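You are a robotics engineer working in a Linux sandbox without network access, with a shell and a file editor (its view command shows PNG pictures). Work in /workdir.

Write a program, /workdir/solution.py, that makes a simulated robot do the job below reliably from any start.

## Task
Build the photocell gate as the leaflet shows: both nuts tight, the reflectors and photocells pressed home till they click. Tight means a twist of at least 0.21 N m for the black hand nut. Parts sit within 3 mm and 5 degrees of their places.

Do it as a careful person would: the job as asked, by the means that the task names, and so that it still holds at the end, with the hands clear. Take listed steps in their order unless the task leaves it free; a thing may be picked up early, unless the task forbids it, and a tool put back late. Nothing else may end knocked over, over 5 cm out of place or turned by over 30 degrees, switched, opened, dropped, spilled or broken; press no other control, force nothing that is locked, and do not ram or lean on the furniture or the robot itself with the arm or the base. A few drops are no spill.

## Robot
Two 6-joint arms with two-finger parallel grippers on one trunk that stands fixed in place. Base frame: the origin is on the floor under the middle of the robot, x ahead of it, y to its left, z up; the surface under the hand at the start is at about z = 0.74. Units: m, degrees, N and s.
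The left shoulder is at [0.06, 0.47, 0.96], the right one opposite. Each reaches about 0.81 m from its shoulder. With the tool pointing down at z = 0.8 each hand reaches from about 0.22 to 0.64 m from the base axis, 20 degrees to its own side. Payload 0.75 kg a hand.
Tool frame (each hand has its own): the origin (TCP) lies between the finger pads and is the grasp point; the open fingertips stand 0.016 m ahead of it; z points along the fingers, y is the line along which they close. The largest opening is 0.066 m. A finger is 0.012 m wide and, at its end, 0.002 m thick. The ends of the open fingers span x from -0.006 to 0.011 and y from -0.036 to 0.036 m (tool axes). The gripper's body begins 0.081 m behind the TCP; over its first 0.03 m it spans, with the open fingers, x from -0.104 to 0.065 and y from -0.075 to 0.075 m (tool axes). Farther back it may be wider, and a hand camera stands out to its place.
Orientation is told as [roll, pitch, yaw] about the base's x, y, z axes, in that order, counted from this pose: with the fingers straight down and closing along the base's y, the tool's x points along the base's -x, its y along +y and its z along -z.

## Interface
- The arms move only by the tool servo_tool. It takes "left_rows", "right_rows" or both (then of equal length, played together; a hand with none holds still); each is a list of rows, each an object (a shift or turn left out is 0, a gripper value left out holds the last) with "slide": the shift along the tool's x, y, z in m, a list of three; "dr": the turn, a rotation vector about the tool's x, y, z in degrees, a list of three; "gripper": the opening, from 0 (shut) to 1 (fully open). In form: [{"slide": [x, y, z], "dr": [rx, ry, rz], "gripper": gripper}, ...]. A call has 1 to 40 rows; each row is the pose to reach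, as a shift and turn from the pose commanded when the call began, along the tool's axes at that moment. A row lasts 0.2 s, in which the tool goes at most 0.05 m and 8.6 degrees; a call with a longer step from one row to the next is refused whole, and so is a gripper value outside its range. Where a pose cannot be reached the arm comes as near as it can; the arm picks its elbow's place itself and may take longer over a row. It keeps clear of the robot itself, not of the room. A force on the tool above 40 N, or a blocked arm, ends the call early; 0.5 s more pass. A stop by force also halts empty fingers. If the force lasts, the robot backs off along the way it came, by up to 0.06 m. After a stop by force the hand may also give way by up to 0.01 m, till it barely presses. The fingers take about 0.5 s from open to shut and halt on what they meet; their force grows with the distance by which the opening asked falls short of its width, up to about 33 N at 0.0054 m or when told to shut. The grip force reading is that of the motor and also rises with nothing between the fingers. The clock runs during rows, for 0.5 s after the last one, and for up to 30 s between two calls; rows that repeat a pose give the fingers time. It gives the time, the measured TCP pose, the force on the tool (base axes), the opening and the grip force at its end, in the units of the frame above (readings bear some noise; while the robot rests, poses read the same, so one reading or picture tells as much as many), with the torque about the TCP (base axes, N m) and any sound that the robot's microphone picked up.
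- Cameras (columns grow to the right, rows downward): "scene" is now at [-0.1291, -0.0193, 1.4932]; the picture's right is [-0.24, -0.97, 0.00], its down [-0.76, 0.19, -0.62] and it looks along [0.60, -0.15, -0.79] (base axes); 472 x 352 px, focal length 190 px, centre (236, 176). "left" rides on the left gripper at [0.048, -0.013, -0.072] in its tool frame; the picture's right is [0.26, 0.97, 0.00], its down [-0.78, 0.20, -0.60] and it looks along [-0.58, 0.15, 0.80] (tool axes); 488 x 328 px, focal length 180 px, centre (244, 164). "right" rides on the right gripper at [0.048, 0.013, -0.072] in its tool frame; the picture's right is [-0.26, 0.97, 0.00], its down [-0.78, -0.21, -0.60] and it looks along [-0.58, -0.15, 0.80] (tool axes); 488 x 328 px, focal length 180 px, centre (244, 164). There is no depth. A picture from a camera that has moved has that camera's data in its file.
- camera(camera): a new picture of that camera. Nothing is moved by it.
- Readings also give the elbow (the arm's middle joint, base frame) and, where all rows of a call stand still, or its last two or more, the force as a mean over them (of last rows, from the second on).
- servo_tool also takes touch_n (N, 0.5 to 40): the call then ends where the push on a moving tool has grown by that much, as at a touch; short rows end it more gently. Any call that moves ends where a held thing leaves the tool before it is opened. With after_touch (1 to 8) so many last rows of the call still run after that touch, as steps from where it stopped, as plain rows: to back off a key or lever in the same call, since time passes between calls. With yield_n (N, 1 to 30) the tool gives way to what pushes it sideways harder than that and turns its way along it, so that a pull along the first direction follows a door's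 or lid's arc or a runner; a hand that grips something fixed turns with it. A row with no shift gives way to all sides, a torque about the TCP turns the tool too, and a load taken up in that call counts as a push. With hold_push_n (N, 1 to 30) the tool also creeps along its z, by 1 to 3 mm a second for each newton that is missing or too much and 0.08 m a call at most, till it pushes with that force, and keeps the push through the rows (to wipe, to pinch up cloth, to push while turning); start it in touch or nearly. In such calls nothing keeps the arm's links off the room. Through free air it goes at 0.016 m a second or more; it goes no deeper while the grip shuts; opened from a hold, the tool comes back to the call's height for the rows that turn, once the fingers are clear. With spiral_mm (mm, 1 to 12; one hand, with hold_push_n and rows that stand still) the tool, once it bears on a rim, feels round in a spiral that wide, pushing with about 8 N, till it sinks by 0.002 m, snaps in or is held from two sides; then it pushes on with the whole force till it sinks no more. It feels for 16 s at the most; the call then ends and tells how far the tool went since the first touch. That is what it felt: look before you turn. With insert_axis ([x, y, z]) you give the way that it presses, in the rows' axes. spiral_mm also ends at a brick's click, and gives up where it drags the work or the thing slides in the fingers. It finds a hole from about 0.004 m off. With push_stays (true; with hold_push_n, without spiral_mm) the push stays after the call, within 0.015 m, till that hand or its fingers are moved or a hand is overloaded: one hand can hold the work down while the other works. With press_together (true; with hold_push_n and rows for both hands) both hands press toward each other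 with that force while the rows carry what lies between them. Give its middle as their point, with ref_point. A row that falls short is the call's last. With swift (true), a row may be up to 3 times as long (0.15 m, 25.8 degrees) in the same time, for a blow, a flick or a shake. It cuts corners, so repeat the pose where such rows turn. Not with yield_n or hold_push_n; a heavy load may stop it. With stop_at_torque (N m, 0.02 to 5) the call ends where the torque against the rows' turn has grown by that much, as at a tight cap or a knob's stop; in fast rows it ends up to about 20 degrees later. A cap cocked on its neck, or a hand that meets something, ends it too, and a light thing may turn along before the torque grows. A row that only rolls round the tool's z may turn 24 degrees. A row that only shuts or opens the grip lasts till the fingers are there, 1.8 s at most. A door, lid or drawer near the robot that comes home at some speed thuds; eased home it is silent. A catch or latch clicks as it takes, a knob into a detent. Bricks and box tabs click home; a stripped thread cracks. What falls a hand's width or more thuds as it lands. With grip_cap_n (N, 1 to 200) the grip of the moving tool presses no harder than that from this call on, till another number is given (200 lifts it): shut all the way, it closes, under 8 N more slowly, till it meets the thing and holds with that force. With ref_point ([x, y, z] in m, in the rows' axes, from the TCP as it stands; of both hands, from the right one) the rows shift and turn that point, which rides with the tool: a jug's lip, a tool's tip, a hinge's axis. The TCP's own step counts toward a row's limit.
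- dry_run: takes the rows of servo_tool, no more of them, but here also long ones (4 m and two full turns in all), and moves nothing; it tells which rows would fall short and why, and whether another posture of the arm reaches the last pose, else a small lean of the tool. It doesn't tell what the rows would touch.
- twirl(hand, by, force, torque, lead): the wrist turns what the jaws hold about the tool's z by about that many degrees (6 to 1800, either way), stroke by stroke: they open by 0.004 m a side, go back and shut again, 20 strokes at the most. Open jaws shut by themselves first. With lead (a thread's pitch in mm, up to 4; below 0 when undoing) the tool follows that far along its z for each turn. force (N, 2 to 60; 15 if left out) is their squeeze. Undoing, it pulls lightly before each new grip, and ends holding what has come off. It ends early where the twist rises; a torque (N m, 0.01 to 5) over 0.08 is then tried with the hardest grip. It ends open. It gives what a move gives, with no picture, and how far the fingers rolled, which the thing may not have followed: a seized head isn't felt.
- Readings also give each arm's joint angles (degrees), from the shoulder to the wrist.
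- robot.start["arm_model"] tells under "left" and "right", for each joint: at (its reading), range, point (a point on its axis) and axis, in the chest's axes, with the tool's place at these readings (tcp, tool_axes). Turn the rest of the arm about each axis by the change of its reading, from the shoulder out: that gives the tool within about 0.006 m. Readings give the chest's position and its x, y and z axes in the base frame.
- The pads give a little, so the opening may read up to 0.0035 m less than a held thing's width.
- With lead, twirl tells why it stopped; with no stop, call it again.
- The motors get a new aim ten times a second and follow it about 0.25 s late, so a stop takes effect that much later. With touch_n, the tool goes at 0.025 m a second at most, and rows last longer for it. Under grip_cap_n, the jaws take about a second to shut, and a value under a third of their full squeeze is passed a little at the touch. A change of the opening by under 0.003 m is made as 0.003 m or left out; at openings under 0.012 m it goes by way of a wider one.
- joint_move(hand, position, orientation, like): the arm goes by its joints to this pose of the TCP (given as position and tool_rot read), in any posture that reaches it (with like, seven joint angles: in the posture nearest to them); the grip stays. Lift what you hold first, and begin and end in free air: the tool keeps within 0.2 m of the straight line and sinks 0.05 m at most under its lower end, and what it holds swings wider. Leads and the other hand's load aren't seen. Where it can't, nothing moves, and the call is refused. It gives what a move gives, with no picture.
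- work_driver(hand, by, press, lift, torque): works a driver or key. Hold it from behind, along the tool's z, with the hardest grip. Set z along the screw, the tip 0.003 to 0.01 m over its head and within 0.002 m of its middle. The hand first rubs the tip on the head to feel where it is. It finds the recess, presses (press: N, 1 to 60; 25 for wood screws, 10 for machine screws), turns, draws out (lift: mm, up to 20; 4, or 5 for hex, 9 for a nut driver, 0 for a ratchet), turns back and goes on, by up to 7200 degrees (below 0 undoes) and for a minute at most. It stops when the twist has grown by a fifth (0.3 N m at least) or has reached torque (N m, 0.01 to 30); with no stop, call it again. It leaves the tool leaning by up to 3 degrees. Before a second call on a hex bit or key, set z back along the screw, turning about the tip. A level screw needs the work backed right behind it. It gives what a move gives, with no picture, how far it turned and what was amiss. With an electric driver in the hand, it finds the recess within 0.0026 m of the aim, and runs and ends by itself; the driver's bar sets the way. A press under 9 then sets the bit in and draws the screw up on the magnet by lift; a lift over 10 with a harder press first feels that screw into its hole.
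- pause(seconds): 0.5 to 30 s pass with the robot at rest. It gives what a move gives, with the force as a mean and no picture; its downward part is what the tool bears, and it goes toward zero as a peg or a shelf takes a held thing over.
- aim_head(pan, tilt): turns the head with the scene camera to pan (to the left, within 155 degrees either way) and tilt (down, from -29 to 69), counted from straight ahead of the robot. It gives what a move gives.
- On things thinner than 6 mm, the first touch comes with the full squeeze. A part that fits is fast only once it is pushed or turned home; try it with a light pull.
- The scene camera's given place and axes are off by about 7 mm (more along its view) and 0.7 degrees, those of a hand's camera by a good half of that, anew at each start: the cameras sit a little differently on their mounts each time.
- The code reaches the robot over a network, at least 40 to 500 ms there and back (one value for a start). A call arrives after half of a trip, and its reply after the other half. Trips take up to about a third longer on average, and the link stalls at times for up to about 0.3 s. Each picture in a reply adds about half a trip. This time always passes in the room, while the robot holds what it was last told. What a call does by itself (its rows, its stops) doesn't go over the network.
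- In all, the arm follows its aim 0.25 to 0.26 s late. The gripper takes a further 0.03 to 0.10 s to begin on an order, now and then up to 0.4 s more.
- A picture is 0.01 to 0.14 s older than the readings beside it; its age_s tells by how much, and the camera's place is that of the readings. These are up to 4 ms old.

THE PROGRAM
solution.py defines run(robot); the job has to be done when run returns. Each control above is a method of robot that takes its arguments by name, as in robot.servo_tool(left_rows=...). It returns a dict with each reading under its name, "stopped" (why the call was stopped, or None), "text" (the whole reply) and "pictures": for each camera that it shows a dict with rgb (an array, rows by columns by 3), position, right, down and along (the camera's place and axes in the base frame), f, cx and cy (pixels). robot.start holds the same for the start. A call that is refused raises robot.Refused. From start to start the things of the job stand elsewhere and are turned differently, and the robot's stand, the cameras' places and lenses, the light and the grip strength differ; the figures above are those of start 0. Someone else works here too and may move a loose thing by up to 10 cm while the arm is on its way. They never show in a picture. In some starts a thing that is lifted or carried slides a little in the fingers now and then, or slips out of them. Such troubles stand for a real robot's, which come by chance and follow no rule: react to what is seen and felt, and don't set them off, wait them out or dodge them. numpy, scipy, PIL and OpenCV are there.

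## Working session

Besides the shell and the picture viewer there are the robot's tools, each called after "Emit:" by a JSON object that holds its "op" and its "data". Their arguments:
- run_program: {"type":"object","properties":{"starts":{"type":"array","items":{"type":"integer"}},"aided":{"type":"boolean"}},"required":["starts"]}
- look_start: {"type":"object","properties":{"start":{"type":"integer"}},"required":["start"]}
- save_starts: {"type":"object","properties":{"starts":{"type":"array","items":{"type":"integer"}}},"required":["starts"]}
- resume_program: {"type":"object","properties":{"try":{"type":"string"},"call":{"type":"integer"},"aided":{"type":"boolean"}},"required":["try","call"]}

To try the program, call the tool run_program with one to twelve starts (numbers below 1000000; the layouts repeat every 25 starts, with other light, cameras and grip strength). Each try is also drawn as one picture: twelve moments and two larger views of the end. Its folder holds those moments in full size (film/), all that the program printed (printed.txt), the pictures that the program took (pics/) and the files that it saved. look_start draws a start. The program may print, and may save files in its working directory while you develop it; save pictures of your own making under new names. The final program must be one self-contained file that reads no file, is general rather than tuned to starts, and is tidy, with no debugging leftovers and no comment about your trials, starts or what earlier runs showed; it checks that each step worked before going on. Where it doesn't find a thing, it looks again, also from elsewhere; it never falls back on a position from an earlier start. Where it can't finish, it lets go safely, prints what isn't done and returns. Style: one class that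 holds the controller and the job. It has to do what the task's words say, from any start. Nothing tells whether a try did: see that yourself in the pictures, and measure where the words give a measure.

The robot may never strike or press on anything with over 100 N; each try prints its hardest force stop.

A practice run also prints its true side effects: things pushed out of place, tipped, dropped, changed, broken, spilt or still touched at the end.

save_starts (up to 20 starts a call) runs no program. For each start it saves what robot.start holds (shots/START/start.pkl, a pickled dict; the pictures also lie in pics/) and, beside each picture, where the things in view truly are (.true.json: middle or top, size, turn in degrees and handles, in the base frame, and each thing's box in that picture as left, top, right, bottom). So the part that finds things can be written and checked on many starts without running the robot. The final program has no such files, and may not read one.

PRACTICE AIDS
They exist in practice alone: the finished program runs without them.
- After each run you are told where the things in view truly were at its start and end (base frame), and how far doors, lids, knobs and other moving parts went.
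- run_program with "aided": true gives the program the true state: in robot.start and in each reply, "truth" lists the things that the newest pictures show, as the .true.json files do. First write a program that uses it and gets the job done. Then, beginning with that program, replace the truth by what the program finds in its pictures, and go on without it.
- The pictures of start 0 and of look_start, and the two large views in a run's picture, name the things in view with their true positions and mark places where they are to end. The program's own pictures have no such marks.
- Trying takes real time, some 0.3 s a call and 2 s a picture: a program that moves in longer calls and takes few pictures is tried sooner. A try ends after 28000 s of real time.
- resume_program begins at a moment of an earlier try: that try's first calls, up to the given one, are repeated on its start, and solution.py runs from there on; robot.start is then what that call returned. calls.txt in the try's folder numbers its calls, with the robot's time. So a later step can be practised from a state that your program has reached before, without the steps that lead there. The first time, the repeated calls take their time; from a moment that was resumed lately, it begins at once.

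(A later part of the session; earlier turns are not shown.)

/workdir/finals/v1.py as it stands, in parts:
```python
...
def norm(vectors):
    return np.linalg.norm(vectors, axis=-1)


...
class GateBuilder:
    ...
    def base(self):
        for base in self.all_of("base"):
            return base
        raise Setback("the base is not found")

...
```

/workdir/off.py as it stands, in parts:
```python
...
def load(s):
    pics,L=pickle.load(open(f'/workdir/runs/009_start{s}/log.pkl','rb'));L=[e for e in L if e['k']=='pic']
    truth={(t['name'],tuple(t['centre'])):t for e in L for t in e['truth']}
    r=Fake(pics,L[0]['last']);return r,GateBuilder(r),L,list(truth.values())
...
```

```bash
cd /workdir && cat runs/031_start1005/printed.txt | head -20; cat > endchk.py <<'E'
"""Reads pasted 'truly, at the end' lines from a file and gives each part's error against its place on the base."""
import re,sys,numpy as np
seat={'reflector':(.761,(-52,0,52)),'gate post':(.825,(-108,108)),'guide block':(.793,(-108,108)),'cross bar':(.875,(0,)),'black hand nut':(.891,(-108,108)),'barrel photocell':(.885,(-52,0,52))}
per={'gate post':90,'guide block':180,'cross bar':180}
for l in open(sys.argv[1]):
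    T=[(n.strip(),np.array(eval(p)),float(y)) for n,p,y in re.findall(r'([a-z ]+) middle (\[.*?\]), turned (-?[\d.]+)',l)]
    if not T: continue
    _,b,by=[t for t in T if t[0]=='gate base'][0];u=np.array([np.cos(np.radians(by)),np.sin(np.radians(by))]);w={}
    for n,p,y in T:
        if n in seat:
            d=min(np.linalg.norm(np.r_[p[:2]-b[:2]-u*x/1e3,p[2]-seat[n][0]]) for x in seat[n][1])*1e3
            a=abs((y-by+per[n]/2)%per[n]-per[n]/2) if n in per else 0
            o=w.get(n,(0,0));w[n]=(max(o[0],d),max(o[1],a))
    print(l[:4],' '.join(f'{n.split()[-1]} {d:.1f}/{a:.0f}' for n,(d,a) in w.items()))
E
cat > e031.txt <<'E'
1000 gate base middle [0.386, 0.302, 0.759], turned -102.0 degrees; gate post middle [0.407, 0.408, 0.825], turned -104.0 degrees; guide block middle [0.364, 0.196, 0.793], turned 77.0 degrees; gate post middle [0.364, 0.196, 0.825], turned -13.0 degrees; guide block middle [0.407, 0.408, 0.793], turned -104.0 degrees; cross bar middle [0.385, 0.302, 0.875], turned -102.0 degrees; black hand nut middle [0.407, 0.408, 0.891], turned -78.0 degrees; black hand nut middle [0.363, 0.196, 0.891], turned -101.0 degrees; barrel photocell middle [0.385, 0.302, 0.885], turned 105.0 degrees; reflector middle [0.386, 0.302, 0.761], turned -55.0 degrees; barrel photocell middle [0.395, 0.352, 0.885], turned -144.0 degrees; reflector middle [0.396, 0.353, 0.761], turned -17.0 degrees; barrel photocell middle [0.374, 0.251, 0.885], turned -146.0 degrees; reflector middle [0.375, 0.251, 0.761], turned -113.0 degrees
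1001 gate base middle [0.351, 0.275, 0.759], turned 86.0 degrees; gate post middle [0.343, 0.167, 0.826], turned -95.0 degrees; guide block middle [0.343, 0.167, 0.793], turned 85.0 degrees; gate post middle [0.357, 0.382, 0.826], turned -6.0 degrees; guide block middle [0.357, 0.383, 0.793], turned -96.0 degrees; cross bar middle [0.349, 0.275, 0.875], turned -94.0 degrees; black hand nut middle [0.356, 0.382, 0.891], turned 104.0 degrees; black hand nut middle [0.342, 0.167, 0.891], turned -176.0 degrees; barrel photocell middle [0.349, 0.275, 0.886], turned -7.0 degrees; reflector middle [0.348, 0.223, 0.761], turned 76.0 degrees; barrel photocell middle [0.353, 0.326, 0.886], turned 175.0 degrees; reflector middle [0.354, 0.327, 0.761], turned 137.0 degrees; barrel photocell middle [0.346, 0.223, 0.886], turned 154.0 degrees; reflector middle [0.351, 0.275, 0.761], turned 80.0 degrees
1002 gate base middle [0.361, 0.33, 0.759], turned -73.0 degrees; gate post middle [0.329, 0.433, 0.825], turned -76.0 degrees; guide block middle [0.328, 0.434, 0.793], turned 106.0 degrees; gate post middle [0.393, 0.227, 0.825], turned -76.0 degrees; guide block middle [0.393, 0.227, 0.793], turned 105.0 degrees; cross bar middle [0.361, 0.331, 0.875], turned 107.0 degrees; black hand nut middle [0.393, 0.227, 0.891], turned 153.0 degrees; black hand nut middle [0.329, 0.434, 0.891], turned 133.0 degrees; barrel photocell middle [0.377, 0.281, 0.885], turned -10.0 degrees; reflector middle [0.376, 0.281, 0.761], turned 50.0 degrees; barrel photocell middle [0.346, 0.381, 0.885], turned -16.0 degrees; reflector middle [0.361, 0.33, 0.761], turned -117.0 degrees; barrel photocell middle [0.361, 0.331, 0.885], turned 134.0 degrees; reflector middle [0.345, 0.38, 0.761], turned -135.0 degrees
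1003 gate base middle [0.374, 0.254, 0.759], turned 68.0 degrees; gate post middle [0.333, 0.154, 0.825], turned -115.0 degrees; guide block middle [0.415, 0.354, 0.793], turned 66.0 degrees; gate post middle [0.415, 0.354, 0.825], turned -24.0 degrees; guide block middle [0.333, 0.154, 0.793], turned 66.0 degrees; cross bar middle [0.375, 0.254, 0.875], turned -112.0 degrees; black hand nut middle [0.415, 0.354, 0.891], turned -18.0 degrees; black hand nut middle [0.334, 0.154, 0.891], turned 115.0 degrees; barrel photocell middle [0.394, 0.302, 0.885], turned -66.0 degrees; reflector middle [0.394, 0.302, 0.761], turned -163.0 degrees; barrel photocell middle [0.375, 0.254, 0.885], turned -52.0 degrees; reflector middle [0.374, 0.254, 0.761], turned -136.0 degrees; barrel photocell middle [0.355, 0.206, 0.885], turned -31.0 degrees; reflector middle [0.355, 0.206, 0.761], turned -90.0 degrees
1004 gate base middle [0.369, 0.267, 0.759], turned 59.0 degrees; gate post middle [0.313, 0.174, 0.825], turned -124.0 degrees; guide block middle [0.313, 0.174, 0.793], turned -123.0 degrees; gate post middle [0.425, 0.359, 0.825], turned -34.0 degrees; guide block middle [0.425, 0.359, 0.793], turned -124.0 degrees; cross bar middle [0.369, 0.267, 0.875], turned -121.0 degrees; black hand nut middle [0.313, 0.174, 0.891], turned -138.0 degrees; black hand nut middle [0.425, 0.359, 0.891], turned -110.0 degrees; barrel photocell middle [0.343, 0.222, 0.885], turned 152.0 degrees; reflector middle [0.342, 0.222, 0.761], turned -119.0 degrees; barrel photocell middle [0.369, 0.267, 0.885], turned -137.0 degrees; reflector middle [0.396, 0.311, 0.761], turned -78.0 degrees; barrel photocell middle [0.396, 0.311, 0.885], turned 108.0 degrees; reflector middle [0.369, 0.267, 0.761],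 turned -27.0 degrees
1005 gate base middle [0.4, 0.244, 0.759], turned -73.0 degrees; gate post middle [0.368, 0.347, 0.825], turned -75.0 degrees; guide block middle [0.368, 0.347, 0.793], turned -75.0 degrees; gate post middle [0.432, 0.141, 0.825], turned -74.0 degrees; guide block middle [0.432, 0.141, 0.793], turned 106.0 degrees; cross bar middle [0.4, 0.244, 0.875], turned -73.0 degrees; black hand nut middle [0.432, 0.141, 0.891], turned -179.0 degrees; black hand nut middle [0.368, 0.347, 0.891], turned 58.0 degrees; barrel photocell middle [0.4, 0.244, 0.885], turned -15.0 degrees; reflector middle [0.385, 0.294, 0.761], turned 163.0 degrees; barrel photocell middle [0.385, 0.293, 0.885], turned 75.0 degrees; reflector middle [0.416, 0.194, 0.761], turned -163.0 degrees; barrel photocell middle [0.415, 0.194, 0.885], turned -102.0 degrees; reflector middle [0.4, 0.244, 0.761], turned -100.0 degrees
1006 gate base middle [0.325, 0.23, 0.759], turned 102.0 degrees; gate post middle [0.301, 0.336, 0.825], turned -80.0 degrees; guide block middle [0.302, 0.336, 0.793], turned -80.0 degrees; guide block middle [0.348, 0.125, 0.793], turned 101.0 degrees; cross bar middle [0.324, 0.23, 0.875], turned -77.0 degrees; black hand nut middle [0.301, 0.336, 0.891], turned -49.0 degrees; black hand nut middle [0.347, 0.124, 0.891], turned 169.0 degrees; barrel photocell middle [0.312, 0.281, 0.885], turned 41.0 degrees; reflector middle [0.314, 0.281, 0.761], turned 21.0 degrees; barrel photocell middle [0.335, 0.179, 0.885], turned -68.0 degrees; reflector middle [0.336, 0.179, 0.761], turned 110.0 degrees; barrel photocell middle [0.324, 0.23, 0.885], turned -5.0 degrees; reflector middle [0.325, 0.23, 0.761], turned 18.0 degrees
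1007 gate base middle [0.344, 0.353, 0.759], turned 110.0 degrees; gate post middle [0.306, 0.455, 0.825], turned -72.0 degrees; guide block middle [0.306, 0.454, 0.793], turned -72.0 degrees; gate post middle [0.381, 0.252, 0.825], turned -72.0 degrees; guide block middle [0.381, 0.252, 0.793], turned -72.0 degrees; cross bar middle [0.343, 0.353, 0.875], turned -70.0 degrees; black hand nut middle [0.306, 0.454, 0.891], turned 122.0 degrees; black hand nut middle [0.381, 0.251, 0.891], turned -56.0 degrees; barrel photocell middle [0.361, 0.304, 0.885], turned 108.0 degrees; reflector middle [0.362, 0.305, 0.761], turned 166.0 degrees; barrel photocell middle [0.343, 0.353, 0.885], turned -16.0 degrees; reflector middle [0.326, 0.402, 0.761], turned 171.0 degrees; barrel photocell middle [0.325, 0.401, 0.885], turned -86.0 degrees; reflector middle [0.344, 0.353, 0.761], turned 135.0 degrees
1008 gate base middle [0.36, 0.339, 0.759], turned -69.0 degrees; gate post middle [0.321, 0.44, 0.825], turned -72.0 degrees; guide block middle [0.398, 0.238, 0.793], turned 108.0 degrees; gate post middle [0.398, 0.239, 0.825], turned -72.0 degrees; guide block middle [0.321, 0.44, 0.793], turned 109.0 degrees; cross bar middle [0.359, 0.339, 0.875], turned -69.0 degrees; black hand nut middle [0.397, 0.238, 0.891], turned -56.0 degrees; black hand nut middle [0.32, 0.44, 0.891], turned 72.0 degrees; barrel photocell middle [0.377, 0.29, 0.885], turned -65.0 degrees; reflector middle [0.341, 0.388, 0.761], turned -126.0 degrees; barrel photocell middle [0.34, 0.387, 0.885], turned -24.0 degrees; reflector middle [0.36, 0.339, 0.761], turned 51.0 degrees; barrel photocell middle [0.359, 0.339, 0.885], turned -155.0 degrees; reflector middle [0.378, 0.291, 0.761], turned -61.0 degrees
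1009 gate base middle [0.371, 0.341, 0.759], turned -70.0 degrees; gate post middle [0.335, 0.443, 0.825], turned -73.0 degrees; guide block middle [0.335, 0.443, 0.793], turned 108.0 degrees; gate post middle [0.407, 0.239, 0.825], turned -73.0 degrees; guide block middle [0.407, 0.239, 0.793], turned 107.0 degrees; cross bar middle [0.37, 0.341, 0.875], turned -70.0 degrees; black hand nut middle [0.407, 0.239, 0.891], turned -34.0 degrees; black hand nut middle [0.334, 0.443, 0.891], turned 121.0 degrees; barrel photocell middle [0.388, 0.292, 0.885], turned 122.0 degrees; reflector middle [0.354, 0.39, 0.761], turned -99.0 degrees; barrel photocell middle [0.37, 0.341, 0.885], turned -144.0 degrees; reflector middle [0.371, 0.341, 0.761], turned 57.0 degrees; barrel photocell middle [0.352, 0.39, 0.885], turned 43.0 degrees; reflector middle [0.389, 0.292, 0.761], turned -53.0 degrees
1010 gate base middle [0.409, 0.305, 0.759], turned -91.0 degrees; gate post middle [0.411, 0.413, 0.825], turned -94.0 degrees; guide block middle [0.411, 0.413, 0.793], turned 87.0 degrees; gate post middle [0.407, 0.197, 0.825], turned -3.0 degrees; guide block middle [0.407, 0.197, 0.793], turned -93.0 degrees; cross bar middle [0.409, 0.305, 0.875], turned -91.0 degrees; black hand nut middle [0.41, 0.413, 0.891], turned 176.0 degrees; black hand nut middle [0.407, 0.197, 0.891], turned -95.0 degrees; barrel photocell middle [0.408, 0.305, 0.885], turned -143.0 degrees; reflector middle [0.41, 0.357, 0.761], turned -6.0 degrees; barrel photocell middle [0.407, 0.253, 0.885], turned 71.0 degrees; reflector middle [0.409, 0.305, 0.761], turned 174.0 degrees; barrel photocell middle [0.41, 0.357, 0.885], turned -165.0 degrees; reflector middle [0.408, 0.253, 0.761], turned 26.0 degrees
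1011 gate base middle [0.385, 0.379, 0.759], turned -78.0 degrees; gate post middle [0.362, 0.485, 0.825], turned -81.0 degrees; guide block middle [0.362, 0.485, 0.793], turned -81.0 degrees; gate post middle [0.408, 0.274, 0.825], turned 9.0 degrees; guide block middle [0.408, 0.274, 0.793], turned 99.0 degrees; cross bar middle [0.384, 0.38, 0.875], turned -78.0 degrees; black hand nut middle [0.408, 0.274, 0.891], turned 132.0 degrees; black hand nut middle [0.362, 0.485, 0.891], turned -122.0 degrees; barrel photocell middle [0.384, 0.38, 0.885], turned -153.0 degrees; reflector middle [0.374, 0.43, 0.761], turned -148.0 degrees; barrel photocell middle [0.395, 0.329, 0.885], turned -92.0 degrees; reflector middle [0.385, 0.379, 0.761], turned -6.0 degrees; barrel photocell middle [0.373, 0.431, 0.885], turned -74.0 degrees; reflector middle [0.396, 0.328, 0.761], turned -22.0 degrees
E
python3 endchk.py e031.txt
```

```text
Setback: the block does not go on
The gate is built.
1000 post 1.5/2 block 1.5/2 bar 1.0/0 nut 1.5/0 photocell 2.0/0 reflector 0.8/0
1001 post 2.0/2 block 1.6/2 bar 2.0/0 nut 2.6/0 photocell 2.2/0 reflector 0.6/0
1002 post 0.5/3 block 1.6/2 bar 1.0/0 nut 0.8/0 photocell 1.3/0 reflector 0.8/0
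1003 post 0.6/3 block 0.6/2 bar 1.0/0 nut 0.6/0 photocell 1.0/0 reflector 0.6/0
1004 post 0.7/3 block 0.7/3 bar 0.0/0 nut 0.7/0 photocell 0.9/0 reflector 0.6/0
1005 post 0.5/2 block 0.5/2 bar 0.0/0 nut 0.5/0 photocell 0.8/0 reflector 0.8/0
1006 post 1.6/2 block 0.8/2 bar 1.0/1 nut 1.6/0 photocell 2.2/0 reflector 0.2/0
1007 post 1.2/2 block 1.2/2 bar 1.0/0 nut 1.2/0 photocell 1.5/0 reflector 0.9/0
1008 post 1.1/3 block 0.7/3 bar 1.0/0 nut 1.7/0 photocell 1.7/0 reflector 0.8/0
1009 post 1.1/3 block 1.1/3 bar 1.0/0 nut 1.1/0 photocell 1.2/0 reflector 0.8/0
1010 post 0.1/3 block 0.1/2 bar 0.0/0 nut 0.9/0 photocell 1.1/0 reflector 0.1/0
1011 post 0.8/3 block 0.8/3 bar 1.4/0 nut 0.8/0 photocell 1.6/0 reflector 0.2/0
```

View /workdir/runs/031_start1006/film.png

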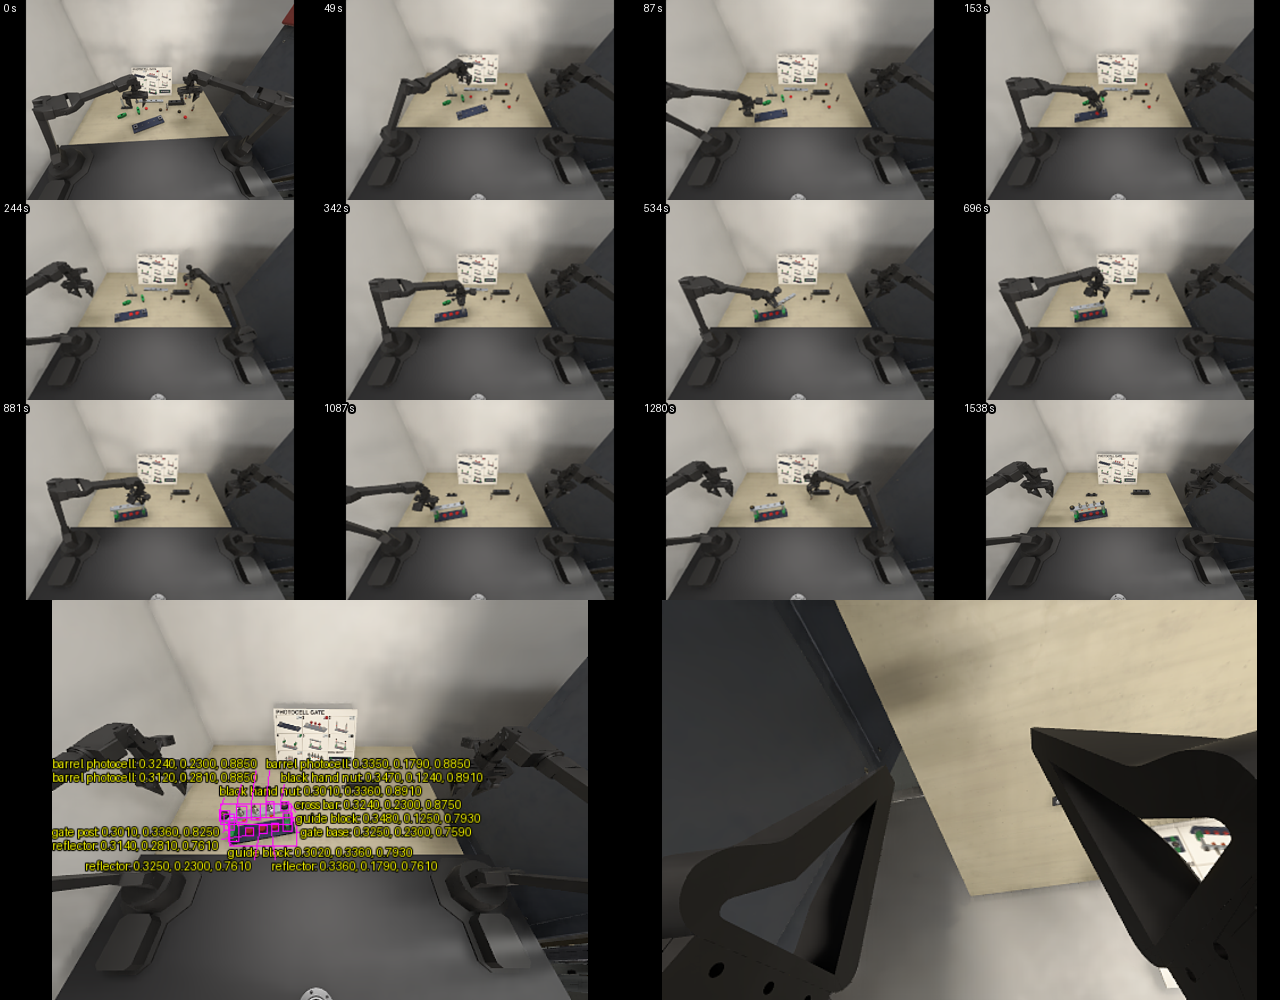

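```bash
cd /workdir && cat > lean.py <<'E'
import pickle,sys,glob,numpy as np
np.set_printoptions(linewidth=220,suppress=True,precision=1)
def replies(d):
    with open(d+'/replies.pkl','rb') as f:
        while True:
            try: yield pickle.load(f)
            except EOFError: return
for d in sorted(sum([glob.glob(f'runs/{r}_*') for r in sys.argv[1:]],[])):
    out=[];last=None
    for n,(name,k,r) in enumerate(replies(d)):
        T=r.get('truth') or []
        if name!='camera': continue
        b=[t for t in T if t['name']=='gate base'];c=[t for t in T if t['name']=='cross bar']
        if not b or not c or abs(c[0]['centre'][2]-.875)>.002: continue
        y=np.radians(b[0]['yaw']);e=np.array(c[0]['centre'])-b[0]['centre'];e=np.array([e[0]*np.cos(y)+e[1]*np.sin(y),-e[0]*np.sin(y)+e[1]*np.cos(y)])*1e3
        nn=sum(abs(t['centre'][2]-.891)<.001 for t in T if 'nut' in t['name']);npc=sum(abs(t['centre'][2]-.885)<.002 for t in T if 'photoc' in t['name'])
        v=(round(e[0],1),round(e[1],1),c[0]['tilt'])
        if v!=last: out.append(f'{n}:n{nn}p{npc}({v[0]:.1f},{v[1]:.1f},t{v[2]})');last=v
    print(d[5:],' '.join(out[-7:]))
print(T[0])
E
python3 lean.py 027 030
```

```text
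027_start49 395:n0p0(0.8,-0.5,t0) 436:n0p0(-0.0,0.0,t0) 515:n1p0(-0.5,-0.8,t0) 554:n1p0(-0.0,0.0,t0) 614:n2p0(-0.5,-0.8,t0) 629:n2p0(-0.0,0.0,t0)
027_start50 418:n0p0(1.0,0.1,t0) 489:n0p0(-0.0,0.0,t0) 604:n1p0(0.1,-1.0,t0)
027_start53 373:n0p0(-0.3,0.9,t0) 477:n1p0(-1.3,0.6,t0) 580:n1p0(-0.9,-0.3,t0) 592:n2p0(-1.3,0.6,t0)
027_start55 358:n0p0(-0.3,-1.0,t0) 402:n0p0(0.0,0.0,t0) 574:n2p0(-0.3,-1.0,t0) 595:n1p0(-0.3,-1.0,t1) 630:n2p0(0.0,0.0,t0) 818:n2p3(-0.3,-1.0,t1)
027_start59 380:n0p0(-0.4,-0.9,t0) 390:n0p0(-1.3,-0.5,t0) 397:n0p0(-0.4,-0.9,t0) 411:n0p0(0.0,0.0,t0) 418:n0p0(-1.3,-0.5,t0) 426:n0p0(0.0,0.0,t0) 512:n1p0(-0.4,-0.9,t0)
027_start60 319:n0p0(-0.0,0.0,t0) 497:n1p0(0.0,-1.0,t0) 511:n1p0(-0.0,0.0,t0) 569:n2p1(0.0,-1.0,t0)
027_start61 642:n1p0(1.0,-0.2,t0) 649:n1p0(0.0,0.0,t0) 656:n1p0(1.0,-0.2,t0) 663:n1p0(0.0,0.0,t0) 689:n2p0(1.0,-0.2,t0) 757:n2p1(0.8,-1.2,t0) 857:n2p3(1.0,-0.2,t0)
027_start63 362:n0p0(-0.3,-1.0,t0) 464:n1p0(0.0,0.0,t0)
027_start66 
027_start67 465:n0p0(-1.2,-0.8,t0) 517:n0p0(-0.2,-1.0,t0) 536:n0p0(-1.2,-0.8,t0) 580:n1p0(-1.0,0.2,t0) 620:n1p0(-1.2,-0.8,t0) 687:n1p0(-1.0,0.2,t0)
027_start69 369:n0p0(0.5,-0.9,t0) 453:n0p0(-0.0,0.0,t0) 583:n2p0(-0.2,2.2,t1) 601:n2p0(0.3,1.4,t1) 625:n2p1(-0.0,0.0,t0) 715:n2p3(0.5,-0.9,t1)
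027_start71 356:n0p0(-0.8,0.6,t0) 665:n1p2(0.0,0.0,t0) 717:n2p3(-0.8,0.6,t0)
030_start72 365:n0p0(-0.9,0.4,t0) 406:n0p0(0.0,0.0,t0) 423:n0p0(-0.4,-0.9,t0) 451:n0p0(0.0,0.0,t0) 523:n1p0(-0.4,-0.9,t0) 701:n2p2(-0.8,-1.8,t0) 747:n2p3(-0.4,-0.9,t0)
030_start73 405:n0p0(0.9,0.5,t0) 412:n0p0(0.0,0.0,t0) 445:n1p0(0.9,0.5,t0) 486:n1p0(0.0,0.0,t0) 543:n2p0(0.5,-0.9,t0) 563:n2p0(-0.4,-1.4,t1) 610:n2p1(0.0,0.0,t0)
030_start76 489:n0p0(-1.0,-0.1,t0) 497:n0p0(0.0,0.0,t0) 523:n1p0(-1.0,-0.1,t0) 579:n1p0(-1.1,0.9,t0) 604:n1p0(-1.0,-0.1,t0) 743:n2p2(-1.1,0.9,t0) 817:n2p2(-1.0,-0.1,t0)
030_start77 415:n0p0(-1.2,-0.7,t0) 480:n0p0(-1.0,0.3,t0) 508:n1p0(0.0,0.0,t0) 578:n1p0(-0.3,-1.0,t0) 585:n1p0(0.0,0.0,t0) 613:n1p0(-1.0,0.3,t0) 625:n2p0(0.0,0.0,t0)
030_start79 462:n1p0(0.0,0.0,t0) 474:n1p0(1.4,-0.4,t0) 491:n1p0(0.9,0.5,t0) 588:n2p0(0.5,-0.9,t0) 606:n2p0(0.0,0.0,t0) 630:n2p1(0.4,1.4,t0) 677:n2p2(0.4,1.4,t1)
030_start81 374:n0p0(-1.0,0.1,t0) 547:n1p0(-0.9,1.1,t0)
030_start82 352:n0p0(-0.7,1.2,t0) 404:n0p0(0.3,1.0,t0) 570:n2p0(0.0,-0.0,t0) 587:n2p0(-1.0,0.3,t0) 687:n2p2(0.0,-0.0,t0)
030_start83 361:n0p0(0.9,-0.4,t0) 383:n0p0(0.0,0.0,t0) 432:n0p0(0.4,0.9,t0) 439:n1p0(0.9,-0.4,t0) 513:n1p0(0.0,0.0,t0) 645:n2p0(0.9,-0.4,t0) 660:n2p1(0.0,0.0,t0)
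030_start87 448:n0p0(0.0,0.0,t0) 675:n2p0(1.0,-0.2,t0) 813:n2p2(0.7,-1.2,t0) 862:n2p3(1.0,-0.2,t0)
030_start89 360:n0p0(0.0,0.0,t0) 412:n0p0(0.9,-0.3,t0) 461:n1p0(0.0,0.0,t0) 582:n2p0(0.3,0.9,t0) 610:n2p0(0.0,0.0,t0) 698:n2p2(-0.3,-0.9,t0)
030_start90 611:n2p0(0.0,1.0,t1) 643:n2p0(0.0,-0.0,t0) 665:n2p1(0.0,1.0,t0) 703:n2p1(0.0,-0.0,t0) 714:n2p2(0.0,1.0,t1) 756:n2p2(0.0,-0.0,t0) 770:n2p3(0.0,1.0,t1)
030_start93 793:n2p1(0.2,-1.0,t1) 800:n2p1(0.2,-1.0,t0) 817:n2p2(0.4,-2.0,t1) 855:n2p2(0.2,-1.0,t1) 864:n2p2(0.2,-1.0,t0) 872:n2p2(-0.0,0.0,t0) 885:n2p3(0.4,-2.0,t1)
{'name': 'gate base', 'centre': [0.363, 0.28, 0.759], 'size': [0.27, 0.08, 0.038], 'yaw': -102.0, 'tilt': 0, 'foot_top_z': [0.74, 0.778]}
```

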